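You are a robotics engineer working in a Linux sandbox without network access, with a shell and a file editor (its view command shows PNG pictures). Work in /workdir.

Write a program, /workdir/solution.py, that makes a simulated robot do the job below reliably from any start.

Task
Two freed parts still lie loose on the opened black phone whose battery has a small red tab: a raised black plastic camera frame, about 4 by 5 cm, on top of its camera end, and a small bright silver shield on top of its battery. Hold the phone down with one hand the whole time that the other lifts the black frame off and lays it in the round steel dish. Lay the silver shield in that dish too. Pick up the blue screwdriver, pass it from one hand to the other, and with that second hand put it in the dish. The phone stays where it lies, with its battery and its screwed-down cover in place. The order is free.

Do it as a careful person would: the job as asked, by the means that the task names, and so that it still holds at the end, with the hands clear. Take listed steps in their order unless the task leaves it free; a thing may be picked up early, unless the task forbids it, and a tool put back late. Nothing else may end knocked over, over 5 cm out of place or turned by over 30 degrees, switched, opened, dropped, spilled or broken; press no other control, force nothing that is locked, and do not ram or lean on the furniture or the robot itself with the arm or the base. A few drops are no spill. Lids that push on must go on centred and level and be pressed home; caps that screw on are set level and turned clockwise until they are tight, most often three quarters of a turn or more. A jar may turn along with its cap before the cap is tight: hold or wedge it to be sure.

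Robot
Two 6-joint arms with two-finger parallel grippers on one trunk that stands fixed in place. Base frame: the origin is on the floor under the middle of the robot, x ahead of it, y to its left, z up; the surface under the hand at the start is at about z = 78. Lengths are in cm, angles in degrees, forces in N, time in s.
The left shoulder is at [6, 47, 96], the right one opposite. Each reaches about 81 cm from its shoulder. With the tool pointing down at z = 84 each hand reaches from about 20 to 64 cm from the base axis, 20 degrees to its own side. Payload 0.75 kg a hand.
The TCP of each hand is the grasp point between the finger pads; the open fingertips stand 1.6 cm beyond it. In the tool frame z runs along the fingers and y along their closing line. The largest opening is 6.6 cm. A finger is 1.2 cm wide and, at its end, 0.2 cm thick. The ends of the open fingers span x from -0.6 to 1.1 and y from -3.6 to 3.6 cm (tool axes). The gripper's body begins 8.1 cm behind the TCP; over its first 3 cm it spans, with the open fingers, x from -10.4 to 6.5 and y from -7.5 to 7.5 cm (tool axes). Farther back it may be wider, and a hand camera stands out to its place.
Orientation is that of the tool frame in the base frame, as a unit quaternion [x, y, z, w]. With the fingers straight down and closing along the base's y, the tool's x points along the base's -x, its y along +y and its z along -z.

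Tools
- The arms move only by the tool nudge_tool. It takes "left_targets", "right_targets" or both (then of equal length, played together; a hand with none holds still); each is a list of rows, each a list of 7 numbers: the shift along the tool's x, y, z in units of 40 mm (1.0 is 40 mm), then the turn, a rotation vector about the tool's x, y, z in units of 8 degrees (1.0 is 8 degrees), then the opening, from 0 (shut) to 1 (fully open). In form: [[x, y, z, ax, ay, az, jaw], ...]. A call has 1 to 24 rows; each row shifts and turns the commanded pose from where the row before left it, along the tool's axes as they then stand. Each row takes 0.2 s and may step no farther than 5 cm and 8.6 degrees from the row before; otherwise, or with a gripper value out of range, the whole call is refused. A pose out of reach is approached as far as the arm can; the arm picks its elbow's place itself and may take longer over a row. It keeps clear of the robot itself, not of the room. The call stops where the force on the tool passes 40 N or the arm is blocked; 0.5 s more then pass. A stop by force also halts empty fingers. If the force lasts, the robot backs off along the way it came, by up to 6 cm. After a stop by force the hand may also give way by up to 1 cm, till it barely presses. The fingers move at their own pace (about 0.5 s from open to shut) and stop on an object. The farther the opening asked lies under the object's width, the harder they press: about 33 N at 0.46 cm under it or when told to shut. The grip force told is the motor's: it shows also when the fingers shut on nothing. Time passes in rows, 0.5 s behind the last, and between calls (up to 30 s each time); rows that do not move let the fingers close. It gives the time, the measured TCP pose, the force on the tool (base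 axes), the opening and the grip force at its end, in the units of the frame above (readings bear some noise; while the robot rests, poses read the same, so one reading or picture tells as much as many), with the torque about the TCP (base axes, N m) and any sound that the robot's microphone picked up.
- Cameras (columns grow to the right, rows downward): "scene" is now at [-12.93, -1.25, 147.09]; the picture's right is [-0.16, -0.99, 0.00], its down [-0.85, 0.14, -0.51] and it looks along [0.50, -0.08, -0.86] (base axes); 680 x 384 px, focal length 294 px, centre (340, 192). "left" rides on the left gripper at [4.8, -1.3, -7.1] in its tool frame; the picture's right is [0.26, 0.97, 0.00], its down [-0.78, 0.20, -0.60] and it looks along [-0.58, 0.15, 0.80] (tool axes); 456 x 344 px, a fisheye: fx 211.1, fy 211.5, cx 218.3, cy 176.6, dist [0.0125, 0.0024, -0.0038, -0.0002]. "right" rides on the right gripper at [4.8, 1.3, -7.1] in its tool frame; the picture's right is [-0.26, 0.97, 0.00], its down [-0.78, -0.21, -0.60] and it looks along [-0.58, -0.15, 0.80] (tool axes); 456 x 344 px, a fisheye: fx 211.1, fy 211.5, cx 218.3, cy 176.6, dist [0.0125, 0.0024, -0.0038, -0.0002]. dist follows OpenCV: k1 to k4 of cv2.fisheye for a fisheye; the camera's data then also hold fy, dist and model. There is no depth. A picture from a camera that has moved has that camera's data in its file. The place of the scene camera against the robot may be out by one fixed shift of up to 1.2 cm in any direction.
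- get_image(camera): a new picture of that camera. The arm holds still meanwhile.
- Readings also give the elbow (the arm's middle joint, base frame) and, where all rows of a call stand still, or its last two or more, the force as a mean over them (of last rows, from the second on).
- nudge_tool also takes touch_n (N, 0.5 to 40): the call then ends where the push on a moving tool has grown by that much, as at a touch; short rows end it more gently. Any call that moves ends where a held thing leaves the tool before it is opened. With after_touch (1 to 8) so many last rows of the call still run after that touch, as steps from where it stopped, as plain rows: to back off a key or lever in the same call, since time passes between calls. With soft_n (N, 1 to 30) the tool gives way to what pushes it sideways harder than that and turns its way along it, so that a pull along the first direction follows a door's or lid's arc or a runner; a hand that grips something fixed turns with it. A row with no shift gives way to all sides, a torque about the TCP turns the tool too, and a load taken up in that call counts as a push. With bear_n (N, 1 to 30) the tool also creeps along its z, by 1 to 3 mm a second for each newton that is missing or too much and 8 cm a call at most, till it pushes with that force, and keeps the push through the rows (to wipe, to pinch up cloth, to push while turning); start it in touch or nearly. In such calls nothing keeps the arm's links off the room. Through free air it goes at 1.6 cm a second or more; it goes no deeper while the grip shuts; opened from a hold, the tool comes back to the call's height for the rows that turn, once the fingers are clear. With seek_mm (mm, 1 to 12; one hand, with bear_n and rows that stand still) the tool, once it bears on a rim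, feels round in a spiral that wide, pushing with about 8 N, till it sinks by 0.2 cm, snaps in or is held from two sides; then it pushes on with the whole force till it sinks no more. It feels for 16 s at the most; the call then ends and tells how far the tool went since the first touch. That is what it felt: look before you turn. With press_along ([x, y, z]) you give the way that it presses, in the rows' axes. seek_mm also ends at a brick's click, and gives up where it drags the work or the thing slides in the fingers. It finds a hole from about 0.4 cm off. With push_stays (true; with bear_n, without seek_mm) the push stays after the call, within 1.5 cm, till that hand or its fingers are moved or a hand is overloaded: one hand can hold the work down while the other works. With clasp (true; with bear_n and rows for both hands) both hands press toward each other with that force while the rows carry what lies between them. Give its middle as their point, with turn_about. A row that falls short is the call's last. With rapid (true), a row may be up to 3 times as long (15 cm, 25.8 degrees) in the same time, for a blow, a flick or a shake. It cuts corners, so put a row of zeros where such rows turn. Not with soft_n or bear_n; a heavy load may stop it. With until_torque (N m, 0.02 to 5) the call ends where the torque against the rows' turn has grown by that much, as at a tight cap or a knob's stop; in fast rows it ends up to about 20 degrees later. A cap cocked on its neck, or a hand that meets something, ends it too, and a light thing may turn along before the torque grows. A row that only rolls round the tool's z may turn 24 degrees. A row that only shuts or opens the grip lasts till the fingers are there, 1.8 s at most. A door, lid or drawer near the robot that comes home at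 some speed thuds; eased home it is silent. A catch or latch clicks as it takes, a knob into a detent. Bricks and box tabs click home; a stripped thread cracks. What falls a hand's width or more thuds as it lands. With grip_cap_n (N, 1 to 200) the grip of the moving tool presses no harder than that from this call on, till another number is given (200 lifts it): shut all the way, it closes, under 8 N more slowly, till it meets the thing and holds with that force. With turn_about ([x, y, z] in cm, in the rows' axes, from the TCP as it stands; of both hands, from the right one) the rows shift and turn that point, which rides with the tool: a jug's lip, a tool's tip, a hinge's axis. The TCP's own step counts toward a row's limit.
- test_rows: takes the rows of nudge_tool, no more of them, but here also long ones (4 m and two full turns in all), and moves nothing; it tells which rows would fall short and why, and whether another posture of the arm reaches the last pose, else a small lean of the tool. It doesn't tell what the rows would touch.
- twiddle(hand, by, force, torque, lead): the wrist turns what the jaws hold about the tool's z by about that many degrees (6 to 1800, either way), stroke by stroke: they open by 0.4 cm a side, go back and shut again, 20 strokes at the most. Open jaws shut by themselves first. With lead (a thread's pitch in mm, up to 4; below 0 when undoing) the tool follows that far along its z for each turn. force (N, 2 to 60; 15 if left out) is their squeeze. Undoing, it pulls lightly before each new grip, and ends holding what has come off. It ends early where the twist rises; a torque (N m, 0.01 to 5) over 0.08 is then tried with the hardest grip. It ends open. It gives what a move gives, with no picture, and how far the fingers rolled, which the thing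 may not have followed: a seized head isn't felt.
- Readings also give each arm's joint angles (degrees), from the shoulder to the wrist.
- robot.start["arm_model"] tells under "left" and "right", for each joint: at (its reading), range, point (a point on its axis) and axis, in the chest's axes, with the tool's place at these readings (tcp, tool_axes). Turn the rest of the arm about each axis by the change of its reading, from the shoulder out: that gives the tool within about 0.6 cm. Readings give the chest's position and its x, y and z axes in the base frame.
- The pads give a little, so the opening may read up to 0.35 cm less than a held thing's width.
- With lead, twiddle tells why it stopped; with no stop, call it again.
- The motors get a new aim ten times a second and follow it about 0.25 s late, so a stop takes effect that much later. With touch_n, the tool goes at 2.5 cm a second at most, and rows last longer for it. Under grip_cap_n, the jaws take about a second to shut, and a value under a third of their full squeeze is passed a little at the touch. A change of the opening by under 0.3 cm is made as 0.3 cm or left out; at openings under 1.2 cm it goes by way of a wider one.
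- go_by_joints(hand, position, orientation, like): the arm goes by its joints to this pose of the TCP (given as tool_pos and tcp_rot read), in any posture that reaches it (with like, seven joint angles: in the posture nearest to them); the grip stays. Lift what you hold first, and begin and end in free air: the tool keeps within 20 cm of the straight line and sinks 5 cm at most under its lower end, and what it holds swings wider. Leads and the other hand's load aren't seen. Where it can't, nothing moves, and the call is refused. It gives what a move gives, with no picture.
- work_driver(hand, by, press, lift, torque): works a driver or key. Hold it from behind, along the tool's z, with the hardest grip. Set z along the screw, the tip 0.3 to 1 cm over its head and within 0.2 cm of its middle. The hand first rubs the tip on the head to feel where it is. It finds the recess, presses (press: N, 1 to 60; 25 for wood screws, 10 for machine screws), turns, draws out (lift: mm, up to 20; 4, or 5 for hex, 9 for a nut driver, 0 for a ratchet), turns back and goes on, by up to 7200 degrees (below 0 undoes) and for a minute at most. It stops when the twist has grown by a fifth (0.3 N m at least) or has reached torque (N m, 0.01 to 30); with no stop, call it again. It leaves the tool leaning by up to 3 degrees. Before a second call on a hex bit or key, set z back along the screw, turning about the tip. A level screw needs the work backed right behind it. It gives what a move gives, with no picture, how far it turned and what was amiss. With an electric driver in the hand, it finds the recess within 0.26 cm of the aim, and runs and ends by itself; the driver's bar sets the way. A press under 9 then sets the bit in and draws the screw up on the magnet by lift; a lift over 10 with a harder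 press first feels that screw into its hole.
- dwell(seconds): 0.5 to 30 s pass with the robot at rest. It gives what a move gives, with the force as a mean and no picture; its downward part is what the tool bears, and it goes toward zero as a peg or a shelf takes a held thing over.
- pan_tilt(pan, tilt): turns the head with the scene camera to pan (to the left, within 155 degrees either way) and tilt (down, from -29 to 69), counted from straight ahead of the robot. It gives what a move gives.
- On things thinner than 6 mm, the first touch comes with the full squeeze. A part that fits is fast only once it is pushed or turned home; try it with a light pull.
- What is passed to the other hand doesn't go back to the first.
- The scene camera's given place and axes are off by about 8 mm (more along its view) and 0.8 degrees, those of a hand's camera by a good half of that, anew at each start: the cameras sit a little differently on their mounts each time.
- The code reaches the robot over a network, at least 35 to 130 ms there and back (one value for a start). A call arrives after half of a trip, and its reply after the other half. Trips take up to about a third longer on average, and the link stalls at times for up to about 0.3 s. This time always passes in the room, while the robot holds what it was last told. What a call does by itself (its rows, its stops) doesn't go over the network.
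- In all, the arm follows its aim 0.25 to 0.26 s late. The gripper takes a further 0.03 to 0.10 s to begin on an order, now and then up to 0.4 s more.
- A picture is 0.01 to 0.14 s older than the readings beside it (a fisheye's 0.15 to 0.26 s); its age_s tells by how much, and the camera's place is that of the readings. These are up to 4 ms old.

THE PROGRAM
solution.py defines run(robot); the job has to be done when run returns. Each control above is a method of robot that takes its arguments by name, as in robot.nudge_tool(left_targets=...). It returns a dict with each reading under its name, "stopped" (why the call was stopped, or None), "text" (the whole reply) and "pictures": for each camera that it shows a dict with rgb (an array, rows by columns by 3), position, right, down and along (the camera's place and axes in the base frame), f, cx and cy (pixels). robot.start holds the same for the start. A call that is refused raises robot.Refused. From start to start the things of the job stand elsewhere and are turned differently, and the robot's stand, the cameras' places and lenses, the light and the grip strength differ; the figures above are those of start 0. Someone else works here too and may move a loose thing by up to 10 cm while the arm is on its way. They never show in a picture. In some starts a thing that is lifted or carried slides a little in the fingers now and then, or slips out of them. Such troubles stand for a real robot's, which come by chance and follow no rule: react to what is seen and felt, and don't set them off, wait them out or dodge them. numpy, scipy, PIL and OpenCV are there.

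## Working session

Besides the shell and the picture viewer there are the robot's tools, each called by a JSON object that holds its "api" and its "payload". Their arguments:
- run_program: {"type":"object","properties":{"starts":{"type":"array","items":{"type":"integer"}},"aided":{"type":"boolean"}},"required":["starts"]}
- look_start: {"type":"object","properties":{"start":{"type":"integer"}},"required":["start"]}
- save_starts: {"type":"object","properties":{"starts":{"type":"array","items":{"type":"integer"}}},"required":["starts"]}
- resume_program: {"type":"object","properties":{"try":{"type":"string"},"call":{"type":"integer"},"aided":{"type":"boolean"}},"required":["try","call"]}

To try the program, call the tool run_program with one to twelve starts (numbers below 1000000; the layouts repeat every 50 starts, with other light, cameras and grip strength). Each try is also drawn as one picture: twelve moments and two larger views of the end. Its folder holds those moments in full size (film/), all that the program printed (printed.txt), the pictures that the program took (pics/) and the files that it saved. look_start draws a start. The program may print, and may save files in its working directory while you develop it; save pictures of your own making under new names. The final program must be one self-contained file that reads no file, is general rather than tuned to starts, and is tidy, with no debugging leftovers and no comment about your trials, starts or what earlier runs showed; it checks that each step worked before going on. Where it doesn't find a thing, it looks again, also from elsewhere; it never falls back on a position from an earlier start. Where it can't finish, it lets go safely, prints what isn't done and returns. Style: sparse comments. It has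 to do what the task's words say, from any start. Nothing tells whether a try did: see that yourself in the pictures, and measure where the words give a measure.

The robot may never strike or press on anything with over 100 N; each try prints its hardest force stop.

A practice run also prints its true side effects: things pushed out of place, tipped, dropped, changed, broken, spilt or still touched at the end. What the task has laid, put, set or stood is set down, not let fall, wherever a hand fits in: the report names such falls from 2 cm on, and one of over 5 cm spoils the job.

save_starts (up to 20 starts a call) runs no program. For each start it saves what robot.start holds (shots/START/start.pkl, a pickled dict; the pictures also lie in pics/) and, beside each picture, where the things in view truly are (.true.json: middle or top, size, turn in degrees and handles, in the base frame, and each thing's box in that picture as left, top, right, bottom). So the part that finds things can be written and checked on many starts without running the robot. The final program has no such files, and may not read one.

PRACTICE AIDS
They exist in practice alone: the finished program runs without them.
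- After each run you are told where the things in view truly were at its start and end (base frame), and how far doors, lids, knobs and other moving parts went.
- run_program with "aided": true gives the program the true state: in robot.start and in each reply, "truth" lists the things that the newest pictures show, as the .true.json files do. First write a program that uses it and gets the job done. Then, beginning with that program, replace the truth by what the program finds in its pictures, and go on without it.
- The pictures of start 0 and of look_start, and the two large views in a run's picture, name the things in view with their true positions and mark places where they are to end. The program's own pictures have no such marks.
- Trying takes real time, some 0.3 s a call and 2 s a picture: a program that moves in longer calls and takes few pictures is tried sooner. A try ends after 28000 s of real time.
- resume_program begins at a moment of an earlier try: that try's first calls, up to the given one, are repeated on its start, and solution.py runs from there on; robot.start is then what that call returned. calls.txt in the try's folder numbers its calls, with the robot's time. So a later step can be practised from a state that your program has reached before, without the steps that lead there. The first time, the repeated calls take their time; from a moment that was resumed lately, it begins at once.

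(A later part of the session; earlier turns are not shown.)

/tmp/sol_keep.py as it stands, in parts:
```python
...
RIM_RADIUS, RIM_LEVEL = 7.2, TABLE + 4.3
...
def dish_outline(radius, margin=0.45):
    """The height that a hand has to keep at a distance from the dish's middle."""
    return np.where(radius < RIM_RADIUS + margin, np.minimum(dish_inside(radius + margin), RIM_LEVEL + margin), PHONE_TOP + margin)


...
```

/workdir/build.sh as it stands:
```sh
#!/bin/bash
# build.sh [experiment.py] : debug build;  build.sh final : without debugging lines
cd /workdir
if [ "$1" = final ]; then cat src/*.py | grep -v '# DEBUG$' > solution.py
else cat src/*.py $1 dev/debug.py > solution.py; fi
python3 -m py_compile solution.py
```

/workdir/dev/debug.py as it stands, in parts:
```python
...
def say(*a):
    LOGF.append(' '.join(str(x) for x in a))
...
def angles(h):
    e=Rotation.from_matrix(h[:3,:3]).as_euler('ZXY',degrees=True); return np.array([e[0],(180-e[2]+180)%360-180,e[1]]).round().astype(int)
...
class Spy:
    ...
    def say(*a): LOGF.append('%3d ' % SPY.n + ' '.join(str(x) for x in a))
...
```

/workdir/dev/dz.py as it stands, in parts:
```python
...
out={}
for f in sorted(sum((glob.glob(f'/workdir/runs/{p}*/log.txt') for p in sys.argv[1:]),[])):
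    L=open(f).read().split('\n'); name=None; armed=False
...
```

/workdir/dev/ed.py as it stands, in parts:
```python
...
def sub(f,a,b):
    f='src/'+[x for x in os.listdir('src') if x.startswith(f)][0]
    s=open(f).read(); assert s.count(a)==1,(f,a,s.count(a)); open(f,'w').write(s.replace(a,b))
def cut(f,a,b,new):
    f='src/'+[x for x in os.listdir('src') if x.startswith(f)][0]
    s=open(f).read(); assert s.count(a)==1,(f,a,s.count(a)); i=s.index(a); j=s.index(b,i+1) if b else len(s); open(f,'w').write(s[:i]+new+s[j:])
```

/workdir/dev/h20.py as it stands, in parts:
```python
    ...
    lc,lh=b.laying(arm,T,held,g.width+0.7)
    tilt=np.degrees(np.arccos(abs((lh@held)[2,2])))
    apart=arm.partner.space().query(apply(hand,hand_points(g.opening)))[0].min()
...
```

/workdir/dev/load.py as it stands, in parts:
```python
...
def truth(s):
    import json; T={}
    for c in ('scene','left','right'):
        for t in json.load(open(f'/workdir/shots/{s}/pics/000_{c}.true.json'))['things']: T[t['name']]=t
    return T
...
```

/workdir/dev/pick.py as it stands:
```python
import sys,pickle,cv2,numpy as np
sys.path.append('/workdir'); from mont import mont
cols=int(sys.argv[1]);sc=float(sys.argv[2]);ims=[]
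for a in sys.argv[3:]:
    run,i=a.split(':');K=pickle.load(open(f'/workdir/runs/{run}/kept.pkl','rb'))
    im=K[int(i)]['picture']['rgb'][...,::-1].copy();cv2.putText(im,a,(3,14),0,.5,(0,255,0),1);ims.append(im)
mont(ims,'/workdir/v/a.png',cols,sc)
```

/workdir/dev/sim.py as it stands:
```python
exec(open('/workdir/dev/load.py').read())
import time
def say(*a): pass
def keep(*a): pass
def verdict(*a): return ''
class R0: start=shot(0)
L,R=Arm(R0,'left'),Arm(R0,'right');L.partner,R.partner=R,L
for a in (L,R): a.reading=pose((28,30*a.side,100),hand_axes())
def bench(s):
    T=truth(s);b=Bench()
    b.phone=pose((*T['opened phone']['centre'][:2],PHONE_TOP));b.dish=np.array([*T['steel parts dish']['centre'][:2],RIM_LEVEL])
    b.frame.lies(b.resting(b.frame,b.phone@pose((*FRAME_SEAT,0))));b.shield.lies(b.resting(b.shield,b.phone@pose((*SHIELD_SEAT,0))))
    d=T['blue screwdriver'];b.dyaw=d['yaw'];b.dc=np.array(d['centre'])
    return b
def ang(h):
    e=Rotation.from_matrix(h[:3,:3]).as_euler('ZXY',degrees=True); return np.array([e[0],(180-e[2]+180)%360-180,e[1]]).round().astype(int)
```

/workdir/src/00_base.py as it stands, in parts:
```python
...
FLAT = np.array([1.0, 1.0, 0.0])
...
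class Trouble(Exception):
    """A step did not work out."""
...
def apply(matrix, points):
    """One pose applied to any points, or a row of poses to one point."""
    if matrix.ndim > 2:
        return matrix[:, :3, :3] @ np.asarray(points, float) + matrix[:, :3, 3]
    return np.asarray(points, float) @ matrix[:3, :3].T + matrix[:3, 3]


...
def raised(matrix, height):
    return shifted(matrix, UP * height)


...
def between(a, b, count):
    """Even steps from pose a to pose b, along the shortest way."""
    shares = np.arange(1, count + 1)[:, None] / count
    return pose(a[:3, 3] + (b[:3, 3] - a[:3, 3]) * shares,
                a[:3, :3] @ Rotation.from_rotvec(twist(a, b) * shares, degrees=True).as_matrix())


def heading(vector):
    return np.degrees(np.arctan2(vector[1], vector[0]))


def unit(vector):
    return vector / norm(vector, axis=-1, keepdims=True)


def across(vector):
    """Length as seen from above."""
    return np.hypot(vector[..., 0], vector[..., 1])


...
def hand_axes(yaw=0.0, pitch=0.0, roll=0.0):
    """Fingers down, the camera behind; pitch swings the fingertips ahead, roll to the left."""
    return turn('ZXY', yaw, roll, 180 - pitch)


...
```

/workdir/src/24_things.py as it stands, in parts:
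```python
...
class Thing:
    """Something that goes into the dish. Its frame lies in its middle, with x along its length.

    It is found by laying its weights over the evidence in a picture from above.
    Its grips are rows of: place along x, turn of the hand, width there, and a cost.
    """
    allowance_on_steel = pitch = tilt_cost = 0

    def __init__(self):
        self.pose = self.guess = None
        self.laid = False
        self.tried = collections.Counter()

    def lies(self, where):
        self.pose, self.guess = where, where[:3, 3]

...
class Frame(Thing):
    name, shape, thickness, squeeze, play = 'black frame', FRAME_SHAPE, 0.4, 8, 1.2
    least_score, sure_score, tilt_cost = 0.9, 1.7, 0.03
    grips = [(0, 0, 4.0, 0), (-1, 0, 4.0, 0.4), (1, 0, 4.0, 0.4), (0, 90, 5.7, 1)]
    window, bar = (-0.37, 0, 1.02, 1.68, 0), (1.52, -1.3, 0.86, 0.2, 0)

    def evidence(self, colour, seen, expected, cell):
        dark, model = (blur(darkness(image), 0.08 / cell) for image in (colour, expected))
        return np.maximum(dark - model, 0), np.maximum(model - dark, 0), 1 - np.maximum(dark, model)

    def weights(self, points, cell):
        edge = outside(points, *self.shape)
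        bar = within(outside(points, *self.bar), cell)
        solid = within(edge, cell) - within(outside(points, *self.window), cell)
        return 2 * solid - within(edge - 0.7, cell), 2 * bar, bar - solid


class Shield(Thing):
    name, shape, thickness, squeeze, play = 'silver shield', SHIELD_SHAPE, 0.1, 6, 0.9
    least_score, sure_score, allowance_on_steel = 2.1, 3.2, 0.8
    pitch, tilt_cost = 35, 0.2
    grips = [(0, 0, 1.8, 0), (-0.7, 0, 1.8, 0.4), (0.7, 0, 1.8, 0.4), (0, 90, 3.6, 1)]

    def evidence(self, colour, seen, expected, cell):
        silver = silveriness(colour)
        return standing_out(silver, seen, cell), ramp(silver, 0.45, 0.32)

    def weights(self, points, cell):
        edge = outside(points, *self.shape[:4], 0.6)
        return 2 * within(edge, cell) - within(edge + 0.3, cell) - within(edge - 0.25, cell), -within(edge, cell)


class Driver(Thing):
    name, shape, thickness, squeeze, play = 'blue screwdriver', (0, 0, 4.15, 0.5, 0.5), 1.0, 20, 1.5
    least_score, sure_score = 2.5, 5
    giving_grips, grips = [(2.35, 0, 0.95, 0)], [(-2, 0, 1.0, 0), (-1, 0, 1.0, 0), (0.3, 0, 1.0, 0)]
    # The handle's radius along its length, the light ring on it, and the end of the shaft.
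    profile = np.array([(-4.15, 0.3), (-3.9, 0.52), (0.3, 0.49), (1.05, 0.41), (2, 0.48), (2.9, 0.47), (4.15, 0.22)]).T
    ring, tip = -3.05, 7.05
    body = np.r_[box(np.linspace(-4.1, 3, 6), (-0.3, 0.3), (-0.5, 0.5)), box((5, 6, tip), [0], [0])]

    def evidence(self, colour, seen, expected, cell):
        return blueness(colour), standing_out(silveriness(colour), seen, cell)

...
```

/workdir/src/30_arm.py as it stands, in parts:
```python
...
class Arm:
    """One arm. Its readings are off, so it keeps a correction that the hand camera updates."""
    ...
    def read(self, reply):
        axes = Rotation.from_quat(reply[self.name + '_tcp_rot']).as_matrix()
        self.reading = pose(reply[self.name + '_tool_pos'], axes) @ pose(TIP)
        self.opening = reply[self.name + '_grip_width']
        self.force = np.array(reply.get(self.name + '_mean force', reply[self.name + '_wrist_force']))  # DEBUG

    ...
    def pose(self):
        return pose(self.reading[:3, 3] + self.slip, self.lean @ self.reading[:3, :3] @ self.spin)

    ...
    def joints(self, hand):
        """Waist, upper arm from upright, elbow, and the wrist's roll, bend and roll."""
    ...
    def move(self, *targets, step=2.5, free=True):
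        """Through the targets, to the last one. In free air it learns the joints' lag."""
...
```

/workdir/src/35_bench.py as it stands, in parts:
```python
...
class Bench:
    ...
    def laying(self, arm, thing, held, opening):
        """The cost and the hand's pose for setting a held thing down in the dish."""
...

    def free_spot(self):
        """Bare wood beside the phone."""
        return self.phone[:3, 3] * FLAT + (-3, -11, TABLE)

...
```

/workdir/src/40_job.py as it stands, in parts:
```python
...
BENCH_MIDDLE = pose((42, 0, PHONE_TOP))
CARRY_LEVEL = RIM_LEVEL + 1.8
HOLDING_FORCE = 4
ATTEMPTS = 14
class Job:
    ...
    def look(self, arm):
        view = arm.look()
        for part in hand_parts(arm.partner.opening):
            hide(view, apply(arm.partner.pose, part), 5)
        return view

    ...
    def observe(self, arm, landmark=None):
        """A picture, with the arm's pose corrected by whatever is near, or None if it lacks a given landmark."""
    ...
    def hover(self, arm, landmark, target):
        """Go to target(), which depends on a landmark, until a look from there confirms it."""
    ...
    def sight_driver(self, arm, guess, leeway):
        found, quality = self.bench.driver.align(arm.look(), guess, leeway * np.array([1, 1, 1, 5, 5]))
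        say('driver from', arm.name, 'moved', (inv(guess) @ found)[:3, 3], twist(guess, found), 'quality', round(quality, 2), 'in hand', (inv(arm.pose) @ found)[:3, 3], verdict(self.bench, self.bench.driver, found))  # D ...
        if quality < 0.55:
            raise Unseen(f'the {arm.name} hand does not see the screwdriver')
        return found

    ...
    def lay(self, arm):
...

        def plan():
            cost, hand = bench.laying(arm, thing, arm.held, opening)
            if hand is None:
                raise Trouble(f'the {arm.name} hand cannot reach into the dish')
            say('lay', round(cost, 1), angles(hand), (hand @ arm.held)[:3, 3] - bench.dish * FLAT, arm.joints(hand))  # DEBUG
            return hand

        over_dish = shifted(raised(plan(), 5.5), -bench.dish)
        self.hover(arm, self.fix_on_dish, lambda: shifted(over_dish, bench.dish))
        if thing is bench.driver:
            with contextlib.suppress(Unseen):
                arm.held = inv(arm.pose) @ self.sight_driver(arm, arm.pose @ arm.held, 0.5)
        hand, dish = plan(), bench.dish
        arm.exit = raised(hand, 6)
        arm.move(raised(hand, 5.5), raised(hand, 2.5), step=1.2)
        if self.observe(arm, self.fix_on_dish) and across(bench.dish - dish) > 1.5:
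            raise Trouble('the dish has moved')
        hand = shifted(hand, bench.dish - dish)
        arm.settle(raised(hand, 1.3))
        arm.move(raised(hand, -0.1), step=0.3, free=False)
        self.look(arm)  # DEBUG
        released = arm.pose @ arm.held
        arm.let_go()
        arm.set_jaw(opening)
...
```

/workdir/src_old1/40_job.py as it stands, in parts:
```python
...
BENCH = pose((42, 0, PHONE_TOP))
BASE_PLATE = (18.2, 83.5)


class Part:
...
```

```bash
cd /workdir; cat dev/debug.py; cat dev/ed.py; cp -r src src_bak_047; python - <<'E'
exec(open('/workdir/dev/ed.py').read())
sub('24',"""    least_score, sure_score, tilt_cost = 0.9, 1.7, 0.03
    grips = [(0, 0, 4.0, 0), (-1, 0, 4.0, 0.4), (1, 0, 4.0, 0.4), (0, 90, 5.7, 1)]""","""    least_score, sure_score = 0.9, 1.7
    grips = [(0, 0, 4.0, 0), (-1, 0, 4.0, 0.4), (1, 0, 4.0, 0.4), (0, 90, 5.7, 0)]""")
sub('24',"""    allowance_on_steel = pitch = tilt_cost = 0
""","""    allowance_on_steel, pitch, tilt_cost = 0, 35, 0.2
""")
sub('24',"""    pitch, tilt_cost = 35, 0.2
    grips = [(0, 0, 1.8""","""    grips = [(0, 0, 1.8""")
sub('24',"""    least_score, sure_score = 2.5, 5
""","""    least_score, sure_score, pitch, tilt_cost = 2.5, 5, 0, 0
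""")
sub('35',"""    def free_spot(self):""",'''    def gate(self, arm, pitch=15):
        """A pose short of the dish from which the hand's camera sees the rim past the load."""
        outward = unit((self.dish - arm.shoulder) * FLAT)
        hand = pose(self.dish - 11 * outward, hand_axes(heading(outward), pitch))
        return raised(hand, CARRY_LEVEL - apply(hand, arm.points())[:, 2].min())

    def way_in(self, arm, hand):
        """Poses that lead into the dish close over its rim, so that a load which slips has little way to fall."""
        way = between(arm.pose, hand, 12)
        points = np.array([apply(step, arm.points()) for step in way])
        lift = (dish_outline(across(points - self.dish), 0.8) - points[..., 2]).max(1)
        levels = np.maximum(way[:, 2, 3] + lift, hand[2, 3])
        steps = np.arange(len(way))
        way[:, 2, 3] = (levels - 0.7 * np.abs(steps - steps[:, None])).max(1)
        return way

    def free_spot(self):''')
sub('40',"CARRY_LEVEL = RIM_LEVEL + 1.8\n","")
sub('35',"BASE_PLATE = (18.2, 83.5)\n","BASE_PLATE = (18.2, 83.5)\nCARRY_LEVEL = RIM_LEVEL + 1.8\n")
cut('40',"""
        def plan():""","""        if self.observe(arm, self.fix_on_dish) and across(bench.dish""","""        self.hover(arm, self.fix_on_dish, lambda: bench.gate(arm))
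        if thing is bench.driver:
            with contextlib.suppress(Unseen):
                arm.held = inv(arm.pose) @ self.sight_driver(arm, arm.pose @ arm.held, 0.5)
        hand, dish = bench.laying(arm, thing, arm.held, opening)[1], bench.dish
        if hand is None:
            raise Trouble(f'the {arm.name} hand cannot reach into the dish')
        say('lay', angles(hand), (hand @ arm.held)[:3, 3] - bench.dish * FLAT, arm.joints(hand))  # DEBUG
        arm.exit = raised(hand, 6)
        arm.move(*bench.way_in(arm, raised(hand, 2.5)))
""")
E
grep -n -A32 "def lay" src/40_job.py
```

```text
import pickle
np.set_printoptions(precision=2, suppress=True, linewidth=250)
LOGF = []
KEPT = []
def say(*a):
    LOGF.append(' '.join(str(x) for x in a))
def keep(tag, view, arm=None):
    KEPT.append(dict(truth=dict(SPY.truth), tag=tag, picture=view.picture, camera=view.camera, line=len(LOGF), **({} if arm is None else dict(reading=arm.reading, pose=arm.pose, mount=arm.mount, opening=arm.opening))))
    say('pic', len(KEPT) - 1, tag)
def angles(h):
    e=Rotation.from_matrix(h[:3,:3]).as_euler('ZXY',degrees=True); return np.array([e[0],(180-e[2]+180)%360-180,e[1]]).round().astype(int)
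def verdict(bench, thing, guess):
    t = SPY.truth.get({'black frame': 'camera frame', 'silver shield': 'shield can'}.get(thing.name, thing.name))
    ref = SPY.truth.get('steel parts dish' if bench.in_dish(guess[:3, 3]) else 'opened phone')
    if not t or not ref: return ''
    mine = apply(guess, (1.45 * (thing is bench.driver), 0, 0)) - FLAT * (bench.dish if bench.in_dish(guess[:3, 3]) else bench.phone[:3, 3])
    return 'ERR %s yaw %d (tilt %s)' % (mine - (t['centre'] - FLAT * ref['centre']), (heading(guess[:3, 0]) - t['yaw'] - 90 * (-1 if thing is bench.driver else 1) + 90) % 360 - 90, t['tilt'])
class Spy:
    def __init__(s, robot): s.r = robot; s.n = 0; s.truth = {}; s.up(robot.start)
    def up(s, r):
        for t in r.get('truth') or []: s.truth[t['name']] = t
    def __getattr__(s, k):
        f = getattr(s.r, k)
        if k in ('start', 'Refused'): return f
        def g(**a):
            r = f(**a); s.n += 1; s.up(r); s.last = r
            ex = [l for l in r['text'].split('\n') if not l.startswith(('left_', 'right_', 'time', 'chest', 'head pan', 'taken', 'left joints', 'right joints', 'truth'))]
            if ex: say('   [call %d]' % s.n, k, ' / '.join(ex)[:300])
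            return r
        return g
_run = run
def run(robot):
    global SPY
    SPY = Spy(robot)
    global say
    def say(*a): LOGF.append('%3d ' % SPY.n + ' '.join(str(x) for x in a))
    try:
        _run(SPY)
    finally:
        open('log.txt', 'w').write('\n'.join(LOGF) + '\n')
        pickle.dump(KEPT, open('kept.pkl', 'wb'))
import os; os.chdir('/workdir')
def sub(f,a,b):
    f='src/'+[x for x in os.listdir('src') if x.startswith(f)][0]
    s=open(f).read(); assert s.count(a)==1,(f,a,s.count(a)); open(f,'w').write(s.replace(a,b))
def cut(f,a,b,new):
    f='src/'+[x for x in os.listdir('src') if x.startswith(f)][0]
    s=open(f).read(); assert s.count(a)==1,(f,a,s.count(a)); i=s.index(a); j=s.index(b,i+1) if b else len(s); open(f,'w').write(s[:i]+new+s[j:])
317:    def lay(self, arm):
318-        bench, thing, opening = self.bench, arm.load, arm.width + 0.7
319-        self.hover(arm, self.fix_on_dish, lambda: bench.gate(arm))
320-        if thing is bench.driver:
321-            with contextlib.suppress(Unseen):
322-                arm.held = inv(arm.pose) @ self.sight_driver(arm, arm.pose @ arm.held, 0.5)
323-        hand, dish = bench.laying(arm, thing, arm.held, opening)[1], bench.dish
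324-        if hand is None:
325-            raise Trouble(f'the {arm.name} hand cannot reach into the dish')
326-        say('lay', angles(hand), (hand @ arm.held)[:3, 3] - bench.dish * FLAT, arm.joints(hand))  # DEBUG
327-        arm.exit = raised(hand, 6)
328-        arm.move(*bench.way_in(arm, raised(hand, 2.5)))
329-        if self.observe(arm, self.fix_on_dish) and across(bench.dish - dish) > 1.5:
330-            raise Trouble('the dish has moved')
331-        hand = shifted(hand, bench.dish - dish)
332-        arm.settle(raised(hand, 1.3))
333-        arm.move(raised(hand, -0.1), step=0.3, free=False)
334-        self.look(arm)  # DEBUG
335-        released = arm.pose @ arm.held
336-        arm.let_go()
337-        arm.set_jaw(opening)
338-        arm.exit = raised(arm.pose, 6)
339-        arm.back_out()
340-        if not thing.spotted(bench.track(self.observe(arm), thing, released, 2)):
341-            self.find(arm, thing)
342-        if not bench.in_dish(thing.guess):
343-            raise Trouble(f'the {thing.name} is not in the dish')
344-
345-    def set_down(self, arm):
346-        """Leave a load on the bare bench."""
347-        hand = self.bench.leaving(arm)
348-        self.make_room(arm)
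349-        self.travel(arm, raised(hand, 2))
```

```bash
cd /workdir; cat > dev/e28.py <<'E'


def _true(self, arm, tag):
    self.look(arm)
    t = SPY.truth.get({'black frame': 'camera frame', 'silver shield': 'shield can'}.get(arm.load.name, arm.load.name)); d = SPY.truth['steel parts dish']
    mine = (arm.pose @ arm.held)[:3, 3]
    say('EXP', tag, arm.load.name[:6], 'r %.1f/%.1f z %.2f/%.1f tilt %s' % (across(mine - self.bench.dish), across(np.array(t['centre']) - d['centre']), mine[2], t['centre'][2], t['tilt']))

_move = Arm.move
def _split(arm, *targets, **k):
    if len(targets) < 12 or arm.load.name.startswith('blue'): return _move(arm, *targets, **k)
    _true(JOB, arm, 'gate')
    for i, j in ((0, 5), (5, 8), (8, 12)):
        _move(arm, *targets[i:j], **k)
        _true(JOB, arm, f'step{j}')
Arm.move = _split
_init = Job.__init__
def _i(self, robot):
    global JOB
    JOB = self; _init(self, robot)
Job.__init__ = _i
E
./build.sh dev/e28.py; export OMP_NUM_THREADS=1;  sed -i 's/np.arccos(abs((lh@held)\[2,2\]))/np.arccos(min(1,abs((lh@held)[2,2])))/' dev/h20.py; timeout 550 python dev/h20.py 35 0.2 3
```

```text
0 l d66 r16 hold 1.2 [ 90  20 -20] apart 5.7 | x0 270 p35 e0.1 | lay 1.1 [-44  35   0] e0.1 tilt 0 z 79.3
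3 l d68 r20 hold 1.2 [ 90  20 -20] apart 5.7 | x0 270 p35 e0.1 | lay 1.8 [-37  35   0] e0.3 tilt 0 z 79.5
6 l d69 r15 hold 0.9 [ 60  35 -30] apart 2.4 | x1 0 p35 e0.1 | lay 1.7 [-38  35   0] e0.4 tilt 0 z 79.3
9 l d67 r15 hold 1.2 [ 90  15 -20] apart 4.9 | x0 270 p35 e0.1 | lay 1.3 [-42  35   0] e0.3 tilt 0 z 79.3
12 r d67 r18 hold 1.2 [-90  10  20] apart 5.0 | x0 90 p35 e0.1 | lay 1.2 [38 35  0] e0.2 tilt 0 z 79.3
15 l d72 r18 hold 1.2 [ 90  15 -20] apart 5.7 | x0 270 p40 e0.1 | lay 4.5 [-45  40   0] e1.9 tilt 0 z 79.9
18 l d67 r17 hold 1.2 [ 90  15 -20] apart 4.9 | x0 270 p35 e0.1 | lay 1.2 [-39  35   0] e0.2 tilt 0 z 79.3
21 r d64 r18 hold 1.3 [-30  10 -40] apart 2.3 | x0 90 p30 e0.1 | lay 0.4 [39 30  0] e0.2 tilt 0 z 78.4
24 l d68 r16 hold 1.2 [ 90  15 -20] apart 4.9 | x0 270 p35 e0.1 | lay 1.5 [-41  35   0] e0.2 tilt 0 z 79.5
27 l d71 r17 hold 1.2 [ 90  15 -20] apart 5.7 | x0 270 p40 e0.1 | lay 3.4 [-45  40   0] e1.1 tilt 0 z 79.9
30 l d71 r19 hold 0.9 [ 60  35 -30] apart 2.4 | x1 0 p35 e0.1 | lay 3.2 [-33  35   0] e1.1 tilt 0 z 79.7
33 l d70 r15 hold 1.0 [ 60  35 -30] apart 2.4 | x1 0 p35 e0.1 | lay 2.4 [-39  35   0] e0.5 tilt 0 z 79.7
36 l d70 r20 hold 1.2 [ 90  15 -20] apart 5.7 | x0 270 p40 e0.1 | lay 2.8 [-39  40   0] e0.8 tilt 0 z 79.9
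39 l d71 r17 hold 1.2 [ 90  15 -20] apart 5.7 | x0 270 p40 e0.1 | lay 4.0 [-45  40   0] e1.6 tilt 0 z 79.9
[0.   0.63 4.51]
```

{"api": "run_program", "payload": {"starts": [50,56,62,65,71,77], "aided": true}}

```text
start 50: the program ran to its end; ended at 1277 s after 849 calls; force stops 0; side effects: none; picture: runs/048_start50/film.png
truly, at the start (base frame, cm): opened phone middle [36.0, 10.0, 78.4], turned -90.0 degrees; camera frame middle [40.9, 9.5, 78.9], turned -90.0 degrees; steel parts dish middle [53.9, 0.9, 80.1], turned -1.0 degrees; shield can middle [34.5, 10.0, 78.8], turned -90.0 degrees; blue screwdriver middle [36.1, -3.0, 78.5], turned 166.0 degrees; board cover middle [41.1, 10.0, 78.6], turned -90.0 degrees; phone battery middle [35.1, 10.0, 78.5], turned -90.0 degrees; usb plug middle [71.1, 20.0, 79.1], turned -90.0 degrees; charger switch middle [74.8, 20.0, 82.0], turned to -9.0 degrees (shut -9.0, open 9.0); small plastic cup middle [70.5, -11.0, 80.0], turned -90.0 degrees; bench charger middle [77.1, 20.0, 79.8], turned -90.0 degrees; tape scrap middle [72.6, 43.3, 78.1], turned -175.0 degrees
truly, at the end (base frame, cm): opened phone middle [36.2, 10.0, 78.4], turned -90.0 degrees; camera frame middle [58.5, -5.2, 78.6], turned -42.0 degrees; steel parts dish middle [58.7, -5.6, 80.1], turned -9.0 degrees; shield can middle [44.9, 6.6, 78.9], turned -164.0 degrees; blue screwdriver middle [33.1, 0.3, 78.5], turned -75.0 degrees; phone battery middle [35.3, 10.0, 78.5], turned -90.0 degrees; board cover middle [41.3, 10.0, 78.6], turned -90.0 degrees; phone power button middle [37.4, 6.3, 78.4], slid to -0.0 (shut 0.0, open 0.1)
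truly, parts that move: charger switch turns from -9 (shut) to 9 (open) degrees: -9 at the start, -9 to -9 on the way, -9 at the end; phone power button slides from 0 (shut) to 1 (open) mm: -0 at the start, -0 to -0 on the way, -0 at the end; heater knob turns from 0 (shut) to 120 (open) degrees: 0 at the start, 0 to 0 on the way, 0 at the end
Trouble: the silver shield slipped out of the left hand.
Trouble: the silver shield slipped out of the left hand.
Trouble: the silver shield slipped out of the left hand.
Trouble: the silver shield slipped out of the left hand.
Trouble: the silver shield slipped out of the left hand.
Trouble: the silver shield is no longer where it was.
Trouble: the silver shield is no longer where it was.
Trouble: the silver shield slipped out of the left hand.
Trouble: the silver shield is no longer where it was.
Trouble: the left hand missed the silver shield (opening 0.02 cm).
Trouble: the blue screwdriver slipped out of the left hand.
Trouble: the right hand lost sight of the phone or the dish.
Trouble: the right hand lost sight of the phone or the dish.
Trouble: the right hand lost sight of the phone or the dish.
Trouble: the right hand lost sight of the phone or the dish.
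Trouble: the right hand lost sight of the phone or the dish.
Trouble: the right hand lost sight of the phone or the dish.
Trouble: the right hand lost sight of the phone or the dish.
Trouble: the right hand lost sight of the phone or the dish.
Trouble: the right hand lost sight of the phone or the dish.
Trouble: the right hand lost sight of the phone or the dish.
Trouble: the right hand lost sight of the phone or the dish.
Trouble: the right hand lost sight of the phone or the dish.
Trouble: the right hand lost sight of the phone or the dish.
Not in the dish: blue screwdriver

start 56: the program ran to its end; ended at 1606 s after 1060 calls; force stops 0; side effects: steel shield was dropped, not set down; picture: runs/048_start56/film.png
truly, at the start (base frame, cm): opened phone middle [41.0, 10.0, 78.4], turned -90.0 degrees; camera frame middle [45.9, 9.5, 78.9], turned -90.0 degrees; steel parts dish middle [60.0, 4.7, 80.1], turned 101.0 degrees; shield can middle [39.5, 10.0, 78.8], turned -90.0 degrees; blue screwdriver middle [43.1, -8.5, 78.5], turned -52.0 degrees; phone battery middle [40.1, 10.0, 78.5], turned -90.0 degrees; board cover middle [46.1, 10.0, 78.6], turned -90.0 degrees
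truly, at the end (base frame, cm): opened phone middle [41.2, 9.4, 78.4], turned -89.0 degrees; camera frame middle [58.2, 5.8, 78.6], turned -129.0 degrees; steel parts dish middle [59.8, 4.6, 80.1], turned 101.0 degrees; shield can middle [44.6, 14.1, 78.5], turned -118.0 degrees; blue screwdriver middle [37.6, -1.8, 78.5], turned -76.0 degrees; phone battery middle [40.3, 9.4, 78.5], turned -89.0 degrees; board cover middle [46.3, 9.5, 78.6], turned -89.0 degrees; phone power button middle [42.5, 5.7, 78.4], slid to -0.0 (shut 0.0, open 0.1); phone screw middle [44.8, 6.3, 78.6], turned -89.0 degrees
truly, parts that move: charger switch turns from -9 (shut) to 9 (open) degrees: -9 at the start, -9 to -9 on the way, -9 at the end; heater knob turns from 0 (shut) to 120 (open) degrees: 0 at the start, 0 to 0 on the way, 0 at the end; phone power button slides from 0 (shut) to 1 (open) mm: -0 at the start, -0 to -0 on the way, -0 at the end
Trouble: the black frame slipped out of the left hand.
Trouble: the silver shield slipped out of the left hand.
Trouble: the left hand missed the silver shield (opening 1.66 cm).
Trouble: the left hand lost sight of the phone or the dish.
Trouble: the silver shield slipped out of the left hand.
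Trouble: the silver shield slipped out of the left hand.
Trouble: the silver shield slipped out of the left hand.
Trouble: the silver shield slipped out of the left hand.
Trouble: the silver shield slipped out of the left hand.
Trouble: the silver shield slipped out of the left hand.
Trouble: the silver shield slipped out of the left hand.
Trouble: the silver shield slipped out of the left hand.
Trouble: the silver shield slipped out of the left hand.
Trouble: the left hand missed the silver shield (opening 1.95 cm).
Trouble: the silver shield slipped out of the left hand.
Trouble: the left hand lost sight of the phone or the dish.
Trouble: the left hand lost sight of the phone or the dish.
Trouble: the left hand lost sight of the phone or the dish.
Trouble: the left hand lost sight of the phone or the dish.
Trouble: the left hand lost sight of the phone or the dish.
Trouble: the left hand lost sight of the phone or the dish.
Trouble: the left hand lost sight of the phone or the dish.
Trouble: the left hand lost sight of the phone or the dish.
Trouble: the left hand lost sight of the phone or the dish.
Trouble: the left hand lost sight of the phone or the dish.
Trouble: the left hand lost sight of the phone or the dish.
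Trouble: the left hand lost sight of the phone or the dish.
Trouble: the left hand missed the blue screwdriver (opening 0.61 cm).
Trouble: the left hand missed the blue screwdriver (opening 0.54 cm).
Not in the dish: silver shield, blue screwdriver

start 62: the program ran to its end; ended at 802 s after 565 calls; force stops 0; side effects: blue screwdriver was let fall 3 cm into its place; picture: runs/048_start62/film.png
truly, at the start (base frame, cm): opened phone middle [36.0, 0.0, 78.4], turned -90.0 degrees; camera frame middle [40.9, -0.5, 78.9], turned -90.0 degrees; steel parts dish middle [58.6, -5.8, 80.1], turned -116.0 degrees; shield can middle [34.5, 0.0, 78.8], turned -90.0 degrees; blue screwdriver middle [43.3, -16.5, 78.5], turned 168.0 degrees; phone battery middle [35.1, 0.0, 78.5], turned -90.0 degrees; board cover middle [41.1, 0.0, 78.6], turned -90.0 degrees; usb plug middle [71.1, 10.0, 79.1], turned -90.0 degrees
truly, at the end (base frame, cm): opened phone middle [36.1, -0.1, 78.4], turned -89.0 degrees; camera frame middle [58.4, -5.6, 78.6], turned -131.0 degrees; steel parts dish middle [58.4, -5.8, 80.1], turned -114.0 degrees; shield can middle [33.4, -10.8, 78.1], turned -149.0 degrees; blue screwdriver middle [58.2, -6.5, 79.3], turned -130.0 degrees; phone battery middle [35.2, -0.1, 78.5], turned -89.0 degrees; board cover middle [41.2, 0.0, 78.6], turned -89.0 degrees
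truly, parts that move: phone power button slides from 0 (shut) to 1 (open) mm: -0 at the start, -0 to -0 on the way, -0 at the end; charger switch turns from -9 (shut) to 9 (open) degrees: -9 at the start, -9 to -9 on the way, -9 at the end; heater knob turns from 0 (shut) to 120 (open) degrees: 0 at the start, 0 to 0 on the way, 0 at the end
Trouble: the right hand lost sight of the phone or the dish.
Trouble: the right hand lost sight of the phone or the dish.
Trouble: the right hand lost sight of the phone or the dish.
Trouble: the right hand lost sight of the phone or the dish.
Trouble: the right hand lost sight of the phone or the dish.
Trouble: the silver shield slipped out of the right hand.
Trouble: the right hand lost sight of the phone or the dish.
Trouble: the right hand lost sight of the phone or the dish.
Trouble: the right hand lost sight of the phone or the dish.
Trouble: the right hand lost sight of the phone or the dish.
Trouble: the right hand lost sight of the phone or the dish.
Trouble: the right hand lost sight of the phone or the dish.
Trouble: the right hand lost sight of the phone or the dish.
Trouble: the right hand lost sight of the phone or the dish.
Not in the dish: silver shield

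start 65: the program ran to its end; ended at 1306 s after 872 calls; force stops 0; side effects: none; picture: runs/048_start65/film.png
truly, at the start (base frame, cm): opened phone middle [36.0, 5.0, 78.4], turned -90.0 degrees; camera frame middle [40.9, 4.5, 78.9], turned -90.0 degrees; steel parts dish middle [56.6, -3.8, 80.1], turned 171.0 degrees; shield can middle [34.5, 5.0, 78.8], turned -90.0 degrees; blue screwdriver middle [25.8, -13.4, 78.5], turned -112.0 degrees; phone battery middle [35.1, 5.0, 78.5], turned -90.0 degrees; board cover middle [41.1, 5.0, 78.6], turned -90.0 degrees; small plastic cup middle [70.5, -16.0, 80.0], turned -90.0 degrees
truly, at the end (base frame, cm): opened phone middle [36.0, 5.1, 78.4], turned -90.0 degrees; camera frame middle [55.4, -2.9, 78.6], turned -43.0 degrees; steel parts dish middle [55.8, -3.2, 80.1], turned 175.0 degrees; shield can middle [41.2, -11.0, 78.1], turned -38.0 degrees; blue screwdriver middle [32.4, -7.1, 78.5], turned -120.0 degrees; phone battery middle [35.1, 5.1, 78.5], turned -90.0 degrees; board cover middle [41.1, 5.0, 78.6], turned -90.0 degrees
truly, parts that move: heater knob turns from 0 (shut) to 120 (open) degrees: 0 at the start, 0 to 0 on the way, 0 at the end; charger switch turns from -9 (shut) to 9 (open) degrees: -9 at the start, -9 to -9 on the way, -9 at the end; phone power button slides from 0 (shut) to 1 (open) mm: -0 at the start, -0 to -0 on the way, -0 at the end
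Trouble: the silver shield slipped out of the right hand.
Trouble: the silver shield slipped out of the right hand.
Trouble: the silver shield slipped out of the right hand.
Trouble: the silver shield slipped out of the right hand.
Trouble: the silver shield slipped out of the right hand.
Trouble: the silver shield slipped out of the right hand.
Trouble: the silver shield slipped out of the right hand.
Trouble: the silver shield slipped out of the right hand.
Trouble: the silver shield slipped out of the right hand.
Trouble: the silver shield slipped out of the right hand.
Trouble: the silver shield slipped out of the right hand.
Trouble: the right hand lost sight of the phone or the dish.
Trouble: the silver shield slipped out of the right hand.
Trouble: the silver shield slipped out of the right hand.
Trouble: the blue screwdriver slipped out of the right hand.
Trouble: the blue screwdriver slipped out of the right hand.
Trouble: the left hand lost sight of the phone or the dish.
Trouble: the left hand lost sight of the phone or the dish.
Trouble: the left hand lost sight of the phone or the dish.
Trouble: the left hand lost sight of the phone or the dish.
Trouble: the left hand lost sight of the phone or the dish.
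Trouble: the left hand lost sight of the phone or the dish.
Trouble: the left hand lost sight of the phone or the dish.
Trouble: the left hand lost sight of the phone or the dish.
Trouble: the left hand lost sight of the phone or the dish.
Trouble: the left hand lost sight of the phone or the dish.
Trouble: the left hand lost sight of the phone or the dish.
Trouble: the left hand lost sight of the phone or the dish.
Not in the dish: silver shield, blue screwdriver

start 71: the program ran to its end; ended at 1348 s after 980 calls; force stops 0; side effects: steel shield was dropped, not set down; picture: runs/048_start71/film.png
truly, at the start (base frame, cm): opened phone middle [36.0, 5.0, 78.4], turned -90.0 degrees; camera frame middle [40.9, 4.5, 78.9], turned -90.0 degrees; steel parts dish middle [55.3, -6.8, 80.1], turned -36.0 degrees; shield can middle [34.5, 5.0, 78.8], turned -90.0 degrees; blue screwdriver middle [36.7, -2.9, 78.5], turned 68.0 degrees; phone battery middle [35.1, 5.0, 78.5], turned -90.0 degrees; board cover middle [41.1, 5.0, 78.6], turned -90.0 degrees; small plastic cup middle [70.5, -16.0, 80.0], turned -90.0 degrees
truly, at the end (base frame, cm): opened phone middle [35.9, 5.0, 78.4], turned -90.0 degrees; camera frame middle [55.1, -6.3, 78.6], turned -134.0 degrees; steel parts dish middle [55.3, -6.8, 80.1], turned -36.0 degrees; shield can middle [45.4, -14.0, 78.1], turned -65.0 degrees; blue screwdriver middle [32.6, -4.9, 78.5], turned -76.0 degrees; phone battery middle [35.0, 5.0, 78.5], turned -90.0 degrees; board cover middle [41.0, 5.0, 78.6], turned -90.0 degrees; phone power button middle [37.1, 1.3, 78.4], slid to -0.0 (shut 0.0, open 0.1)
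truly, parts that move: charger switch turns from -9 (shut) to 9 (open) degrees: -9 at the start, -9 to -9 on the way, -9 at the end; phone power button slides from 0 (shut) to 1 (open) mm: -0 at the start, -0 to -0 on the way, -0 at the end; heater knob turns from 0 (shut) to 120 (open) degrees: 0 at the start, 0 to 0 on the way, 0 at the end
Trouble: the black frame slipped out of the right hand.
Trouble: the right hand lost sight of the phone or the dish.
Trouble: the right hand lost sight of the phone or the dish.
Trouble: the right hand lost sight of the phone or the dish.
Trouble: the right hand lost sight of the phone or the dish.
Trouble: the silver shield slipped out of the right hand.
Trouble: the silver shield slipped out of the right hand.
Trouble: the silver shield slipped out of the right hand.
Trouble: the silver shield slipped out of the right hand.
Trouble: the silver shield slipped out of the right hand.
Trouble: the right hand lost sight of the phone or the dish.
Trouble: the silver shield slipped out of the right hand.
Trouble: the silver shield slipped out of the right hand.
Trouble: the right hand lost sight of the phone or the dish.
Trouble: the silver shield slipped out of the right hand.
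Trouble: the right hand lost sight of the phone or the dish.
Trouble: the right hand lost sight of the phone or the dish.
Trouble: the right hand lost sight of the phone or the dish.
Trouble: the right hand lost sight of the phone or the dish.
Trouble: the right hand lost sight of the phone or the dish.
Trouble: the right hand lost sight of the phone or the dish.
Trouble: the right hand lost sight of the phone or the dish.
Trouble: the right hand lost sight of the phone or the dish.
Trouble: the right hand lost sight of the phone or the dish.
Trouble: the right hand lost sight of the phone or the dish.
Trouble: the right hand lost sight of the phone or the dish.
Trouble: the right hand lost sight of the phone or the dish.
Trouble: the right hand lost sight of the phone or the dish.
Trouble: the right hand lost sight of the phone or the dish.
Not in the dish: silver shield, blue screwdriver

start 77: the program ran to its end; ended at 948 s after 599 calls; force stops 0; side effects: none; picture: runs/048_start77/film.png
truly, at the start (base frame, cm): opened phone middle [36.0, 5.0, 78.4], turned -90.0 degrees; camera frame middle [40.9, 4.5, 78.9], turned -90.0 degrees; steel parts dish middle [55.9, -3.4, 80.1], turned -116.0 degrees; shield can middle [34.5, 5.0, 78.8], turned -90.0 degrees; blue screwdriver middle [33.1, -17.5, 78.5], turned 136.0 degrees; phone battery middle [35.1, 5.0, 78.5], turned -90.0 degrees; board cover middle [41.1, 5.0, 78.6], turned -90.0 degrees
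truly, at the end (base frame, cm): opened phone middle [36.2, 5.1, 78.4], turned -91.0 degrees; camera frame middle [55.7, -3.4, 78.6], turned -45.0 degrees; steel parts dish middle [55.9, -3.4, 80.1], turned -116.0 degrees; shield can middle [47.6, 9.0, 78.9], turned 140.0 degrees; blue screwdriver middle [56.2, -2.5, 79.4], turned 51.0 degrees; phone battery middle [35.3, 5.2, 78.5], turned -91.0 degrees; board cover middle [41.3, 5.1, 78.6], turned -91.0 degrees
truly, parts that move: charger switch turns from -9 (shut) to 9 (open) degrees: -9 at the start, -9 to -9 on the way, -9 at the end; heater knob turns from 0 (shut) to 120 (open) degrees: 0 at the start, 0 to 0 on the way, 0 at the end; phone power button slides from 0 (shut) to 1 (open) mm: -0 at the start, -0 to -0 on the way, -0 at the end
Trouble: the left hand lost sight of the phone or the dish.
Trouble: the silver shield slipped out of the left hand.
Trouble: the left hand lost sight of the phone or the dish.
Trouble: the silver shield slipped out of the left hand.
Trouble: the silver shield slipped out of the left hand.
Trouble: the silver shield slipped out of the left hand.
Trouble: the silver shield slipped out of the left hand.
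Trouble: the silver shield slipped out of the left hand.
Trouble: the silver shield slipped out of the left hand.
Trouble: the silver shield slipped out of the left hand.
Trouble: the silver shield slipped out of the left hand.
Trouble: the silver shield slipped out of the left hand.
Trouble: the silver shield is no longer where it was.
Trouble: the silver shield slipped out of the left hand.
Trouble: the blue screwdriver slipped out of the right hand.
Not in the dish: silver shield
```

```bash
cd /workdir; grep -H "EXP" runs/048_start*/log.txt | cut -c10-120 | sed 's/\/log.txt//' | head -40; awk '$1>=38 && $1<=58' runs/048_start62/log.txt | cut -c1-150; grep -n -m12 -B3 "dish quality 0.[0-5]" runs/048_start62/log.txt | cut -c1-150 | head -24
```

```text
start50: 51 EXP gate black  r 11.5/11.9 z 85.38/85.2 tilt 28
start50: 54 EXP step5 black  r 7.0/7.5 z 83.46/83.4 tilt 16
start50: 57 EXP step8 black  r 4.1/4.7 z 82.90/82.9 tilt 9
start50: 60 EXP step12 black  r 0.6/1.6 z 82.62/82.8 tilt 1
start56: 69 EXP gate black  r 12.1/13.0 z 84.90/85.0 tilt 15
start56: 72 EXP step5 black  r 7.7/8.5 z 83.47/83.6 tilt 9
start56: 75 EXP step8 black  r 5.0/5.8 z 83.16/83.2 tilt 5
start56: 78 EXP step12 black  r 1.3/2.1 z 81.61/81.7 tilt 1
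start62: 46 EXP gate black  r 11.3/11.7 z 85.02/84.8 tilt 20
start62: 49 EXP step5 black  r 6.5/6.9 z 83.68/83.6 tilt 11
start62: 52 EXP step8 black  r 3.7/4.1 z 82.39/82.3 tilt 6
start62: 55 EXP step12 black  r 0.1/0.4 z 81.68/81.6 tilt 1
start62:247 EXP gate silver r 13.7/12.4 z 85.23/85.1 tilt 14
start65: 52 EXP gate black  r 11.3/12.1 z 85.26/84.9 tilt 29
start65: 55 EXP step5 black  r 6.5/7.2 z 83.50/83.0 tilt 18
start65: 58 EXP step8 black  r 3.8/4.4 z 82.41/81.8 tilt 20
start65: 61 EXP step12 black  r 0.2/0.6 z 82.16/81.4 tilt 12
start71: 45 EXP gate black  r 11.1/11.6 z 85.27/85.3 tilt 19
start71: 48 EXP step5 black  r 5.7/6.3 z 83.44/83.3 tilt 11
start71: 51 EXP step8 black  r 2.8/3.4 z 81.76/81.6 tilt 7
start77: 51 EXP gate black  r 11.1/11.4 z 84.83/84.6 tilt 24
start77: 54 EXP step5 black  r 6.6/6.9 z 83.43/83.2 tilt 14
start77: 57 EXP step8 black  r 4.1/4.3 z 82.58/82.4 tilt 8
start77: 60 EXP step12 black  r 0.6/1.4 z 82.36/82.1 tilt 4
 38 pic 8 right
 40 jaw right 0 5.6
 41 move right to [40.72  0.05 84.84] off [-0.07 -0.19 -0.63] 0.6 F [ 0.68  1.11 -9.13] w 5.6 effort 0.08
 42 move right to [ 49.59 -13.07  84.74] off [-0.04 -0.14 -0.34] 0.7 F [14.31 10.99 -5.29] w 5.6 effort 0.0
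 44 pic 9 right
 44 dish quality 0.7 0.88 dz 0.36 [ 0.49  0.53 -0.12]
 44 fix right slip [-0.33  0.02  0.1 ] dish [57.91 -6.31 82.3 ]
 44 lay [48 35  0] [ 0.    0.   79.35] [ 35.96  63.21  51.64  13.35  31.45 -21.43]
 46 pic 10 right
 46 EXP gate black  r 11.3/11.7 z 85.02/84.8 tilt 20
 47 move right to [ 53.17 -10.19  83.3 ] off [0.01 0.05 0.25] 0.6 F [-15.12 -10.41   2.82] w 5.6 effort 0.0
 49 pic 11 right
 49 EXP step5 black  r 6.5/6.9 z 83.68/83.6 tilt 11
 50 move right to [55.35 -8.36 82.24] off [ 0.09 -0.06  0.1 ] 0.3 F [-15.52 -10.44   3.18] w 5.6 effort 0.0
 52 pic 12 right
 52 EXP step8 black  r 3.7/4.1 z 82.39/82.3 tilt 6
 53 move right to [58.25 -5.94 81.84] off [ 0.07  0.02 -0.18] 0.3 F [-16.51 -10.7    3.95] w 5.6 effort 0.12
 55 pic 13 right
 55 EXP step12 black  r 0.1/0.4 z 81.68/81.6 tilt 1
 57 pic 14 right
 57 dish quality 0.69 0.72 dz -0.12 [-0.49 -0.74  0.34]
 57 fix right slip [-0.33  0.02 -0.02] dish [58.19 -6.32 82.3 ]
 58 move right to [58.52 -5.94 80.64] off [-0.16  0.06 -0.13] 0.3 F [-18.3  -13.42   3.12] w 5.6 effort 0.2
283-217 move right to [ 32.95 -11.36  84.18] off [-0.1   0.05  0.02] 0.2 F [ 0.5   0.36 -9.73] w 1.75 effort 0.12
284-218 move right to [ 48.12 -12.6   84.67] off [-0.23  0.03 -0.3 ] 0.5 F [-12.91 -11.15   0.53] w 1.75 effort 0.0
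285-220 pic 59 right
286:220 dish quality 0.59 0.44 dz 0.0 [-0.05  0.02  0.01]
--
339-257 track silver shield [ 50.5  -12.01  78.05] 40 up [0. 0.] score 3.12 ERR [-0.36 -0.54 -0.05] yaw 0 (tilt 0)
340-258 move right to [ 49.68 -12.57  80.25] off [ 0.09 -0.02  0.23] 0.4 F [-11.32  -8.62   3.86] w 3.48 effort 0.12
341-260 pic 71 right
342:260 dish quality 0.55 0.48 dz 0.35 [ 4.05  3.77 -1.93]
--
344-260 track silver shield [ 50.56 -11.96  78.05] 39 up [0. 0.] score 2.97 ERR [-0.3  -0.49 -0.05] yaw 0 (tilt 0)
345-261 move right to [ 50.29 -12.13  79.27] off [0.13 0.14 0.08] 0.3 F [-11.62  -9.39   3.32] w 3.48 effort 0.14
346-263 pic 72 right
347:263 dish quality 0.56 0.53 dz 0.24 [ 2.65  2.1  -1.25]
348:263 dish quality 0.58 0.59 dz 0.3 [ 2.68  2.23 -1.26]
--
447-340 fix right slip [-0.37 -0.12  1.62] dish [68.2   8.09 82.3 ]
448-341 move right to [59.96  0.8  84.31] off [-5.05 -5.18 -1.16] 0.6 F [-20.22 -19.83   0.53] w 1.75 effort inf
449-343 pic 96 right
450:343 dish quality 0.39 0.53 dz 0.69 [-0.26 -0.23  0.07]
```

```bash
cd /workdir; rm -f v/a.png; for s in 50 56 62 65 71 77; do echo -n "$s: "; grep "dish quality" runs/048_start$s/log.txt | head -24 | awk '{printf "%s/%s ", $4,$5}'; echo; done; grep -n "pic \(9\|14\|2[4-9]\) " runs/048_start62/log.txt | head; awk '$1>=88 && $1<=112' runs/048_start62/log.txt | cut -c1-150;  python dev/pick.py 3 1.0 048_start62:9 048_start62:14 048_start62:25 048_start62:26 048_start50:10 048_start65:14
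```

```text
50: 0.41/0.86 0.88/0.87 0.83/0.82 0.66/0.23 0.7/0.33 0.58/0.84 0.85/0.79 0.56/0.81 0.86/0.81 0.78/0.83 0.84/0.9 0.78/0.84 0.87/0.88 0.68/0.66 0.8/0.82 0.87/0.88 0.81/0.81 0.75/0.82 0.88/0.87 0.68/0.64 0.81/0.82 0.78/0.83 0.8/0.82 0.68/0.64 
56: 0.89/0.97 0.94/0.93 0.69/0.72 0.57/0.47 0.57/0.47 0.9/0.75 0.78/0.79 0.73/0.73 0.82/0.76 0.82/0.89 0.93/1.0 0.9/1.0 0.93/1.0 0.9/0.99 0.92/1.0 0.92/1.0 0.91/0.99 0.82/0.85 0.79/0.89 0.67/0.73 0.56/0.54 0.61/0.22 0.71/0.51 0.71/0.51 
62: 0.85/0.96 0.7/0.88 0.69/0.72 0.81/0.92 0.69/0.51 0.71/0.25 0.76/0.51 0.76/0.48 0.7/0.25 0.71/0.29 0.76/0.38 0.76/0.48 0.7/0.38 0.71/0.54 0.75/0.44 0.75/0.44 0.68/0.44 0.7/0.22 0.74/0.35 0.75/0.44 0.7/0.29 0.71/0.54 0.75/0.38 0.75/0.41 
65: 0.74/0.82 0.48/0.77 0.51/0.8 0.66/1.0 0.76/0.74 0.85/0.92 0.82/0.88 0.86/0.87 0.81/0.63 0.38/0.22 0.38/0.22 0.16/0.0 0.4/0.25 0.89/0.89 0.91/0.67 0.45/0.1 0.46/0.1 0.25/0.13 0.38/0.28 0.89/0.91 0.93/0.6 0.44/0.32 0.44/0.32 0.16/0.06 
71: 0.92/1.0 0.87/0.78 0.91/1.0 0.58/0.29 0.62/0.13 0.66/0.51 0.66/0.51 0.61/0.25 0.63/0.19 0.68/0.44 0.68/0.44 0.6/0.32 0.63/0.06 0.67/0.48 0.67/0.48 0.59/0.19 0.63/0.03 0.66/0.48 0.66/0.48 0.59/0.22 0.63/0.19 0.66/0.48 0.66/0.48 0.59/0.22 
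77: 0.75/0.83 0.48/0.81 0.5/0.5 0.67/1.0 0.75/0.76 0.81/0.94 0.82/0.9 0.71/0.22 0.71/0.22 0.8/1.0 0.65/0.16 0.69/0.19 0.73/0.63 0.64/0.29 0.71/0.16 0.73/0.63 0.65/0.29 0.71/0.16 0.76/0.76 0.64/0.14 0.71/0.16 0.75/0.7 0.64/0.1 0.71/0.13 
57: 44 pic 9 right
72: 57 pic 14 right
128:101 pic 24 right
132:104 pic 25 right
136:107 pic 26 right
140:110 pic 27 right
144:113 pic 28 right
148:116 pic 29 right
 89 pic 21 right
 91 jaw right 0 1.75
 92 move right to [34.94 -0.24 84.95] off [ 0.05 -0.02 -0.19] 0.2 F [ 0.36  0.83 -8.74] w 1.75 effort 0.12
 93 move right to [ 49.47 -13.04  84.71] off [-0.08  0.04  0.07] 0.4 F [-14.77 -11.04  -0.06] w 1.75 effort 0.0
 95 pic 22 right
 95 dish quality 0.69 0.51 dz -0.41 [ 1.82  1.56 -0.47]
 95 dish quality 0.71 0.25 dz -1.24 [-0.05 -0.01  0.01]
 96 move right to [ 44.4  -13.    92.79] off [-0.27 -0.07 -0.19] 0.4 F [14.72 12.02 -1.85] w 1.75 effort 0.0
 98 pic 23 right
 98 dish quality 0.76 0.51 dz -3.76 [ 6.98 -9.47 -1.91]
 98 dish quality 0.76 0.48 dz -3.91 [ 7.1  -9.43 -1.94]
 99 move right to [ 49.47 -13.04  84.71] off [ 0.06  0.18 -0.04] 0.4 F [-13.71 -10.     1.77] w 1.75 effort 0.0
101 pic 24 right
101 dish quality 0.7 0.25 dz -1.03 [-0.05  0.01  0.01]
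101 dish quality 0.71 0.29 dz -0.99 [-0.06  0.03  0.02]
102 move right to [ 44.56 -12.84  92.67] off [-0.07 -0.06  0.04] 0.2 F [14.12 11.73 -2.26] w 1.75 effort 0.0
104 pic 25 right
104 dish quality 0.76 0.38 dz 0.03 [ 0.02 -0.   -0.  ]
104 dish quality 0.76 0.48 dz -3.6 [ 7.06 -9.52 -1.96]
105 move right to [ 49.47 -13.04  84.71] off [-0.14 -0.09 -0.1 ] 0.3 F [-13.12  -9.89   1.66] w 1.75 effort 0.0
107 pic 26 right
107 dish quality 0.7 0.38 dz -1.09 [ 0.23  0.1  -0.06]
107 dish quality 0.71 0.54 dz -0.29 [-0.04  0.11  0.01]
108 move right to [ 44.35 -13.11  92.62] off [-0.25 -0.25 -0.1 ] 0.1 F [13.2  11.02 -2.62] w 1.75 effort 0.0
110 pic 27 right
110 dish quality 0.75 0.44 dz -3.93 [ 7.45 -9.94 -2.03]
110 dish quality 0.75 0.44 dz -3.84 [ 7.08 -9.41 -1.93]
111 move right to [ 49.47 -13.04  84.71] off [-0.04 -0.16  0.11] 0.3 F [-13.3   -9.66   1.83] w 1.75 effort 0.0
```

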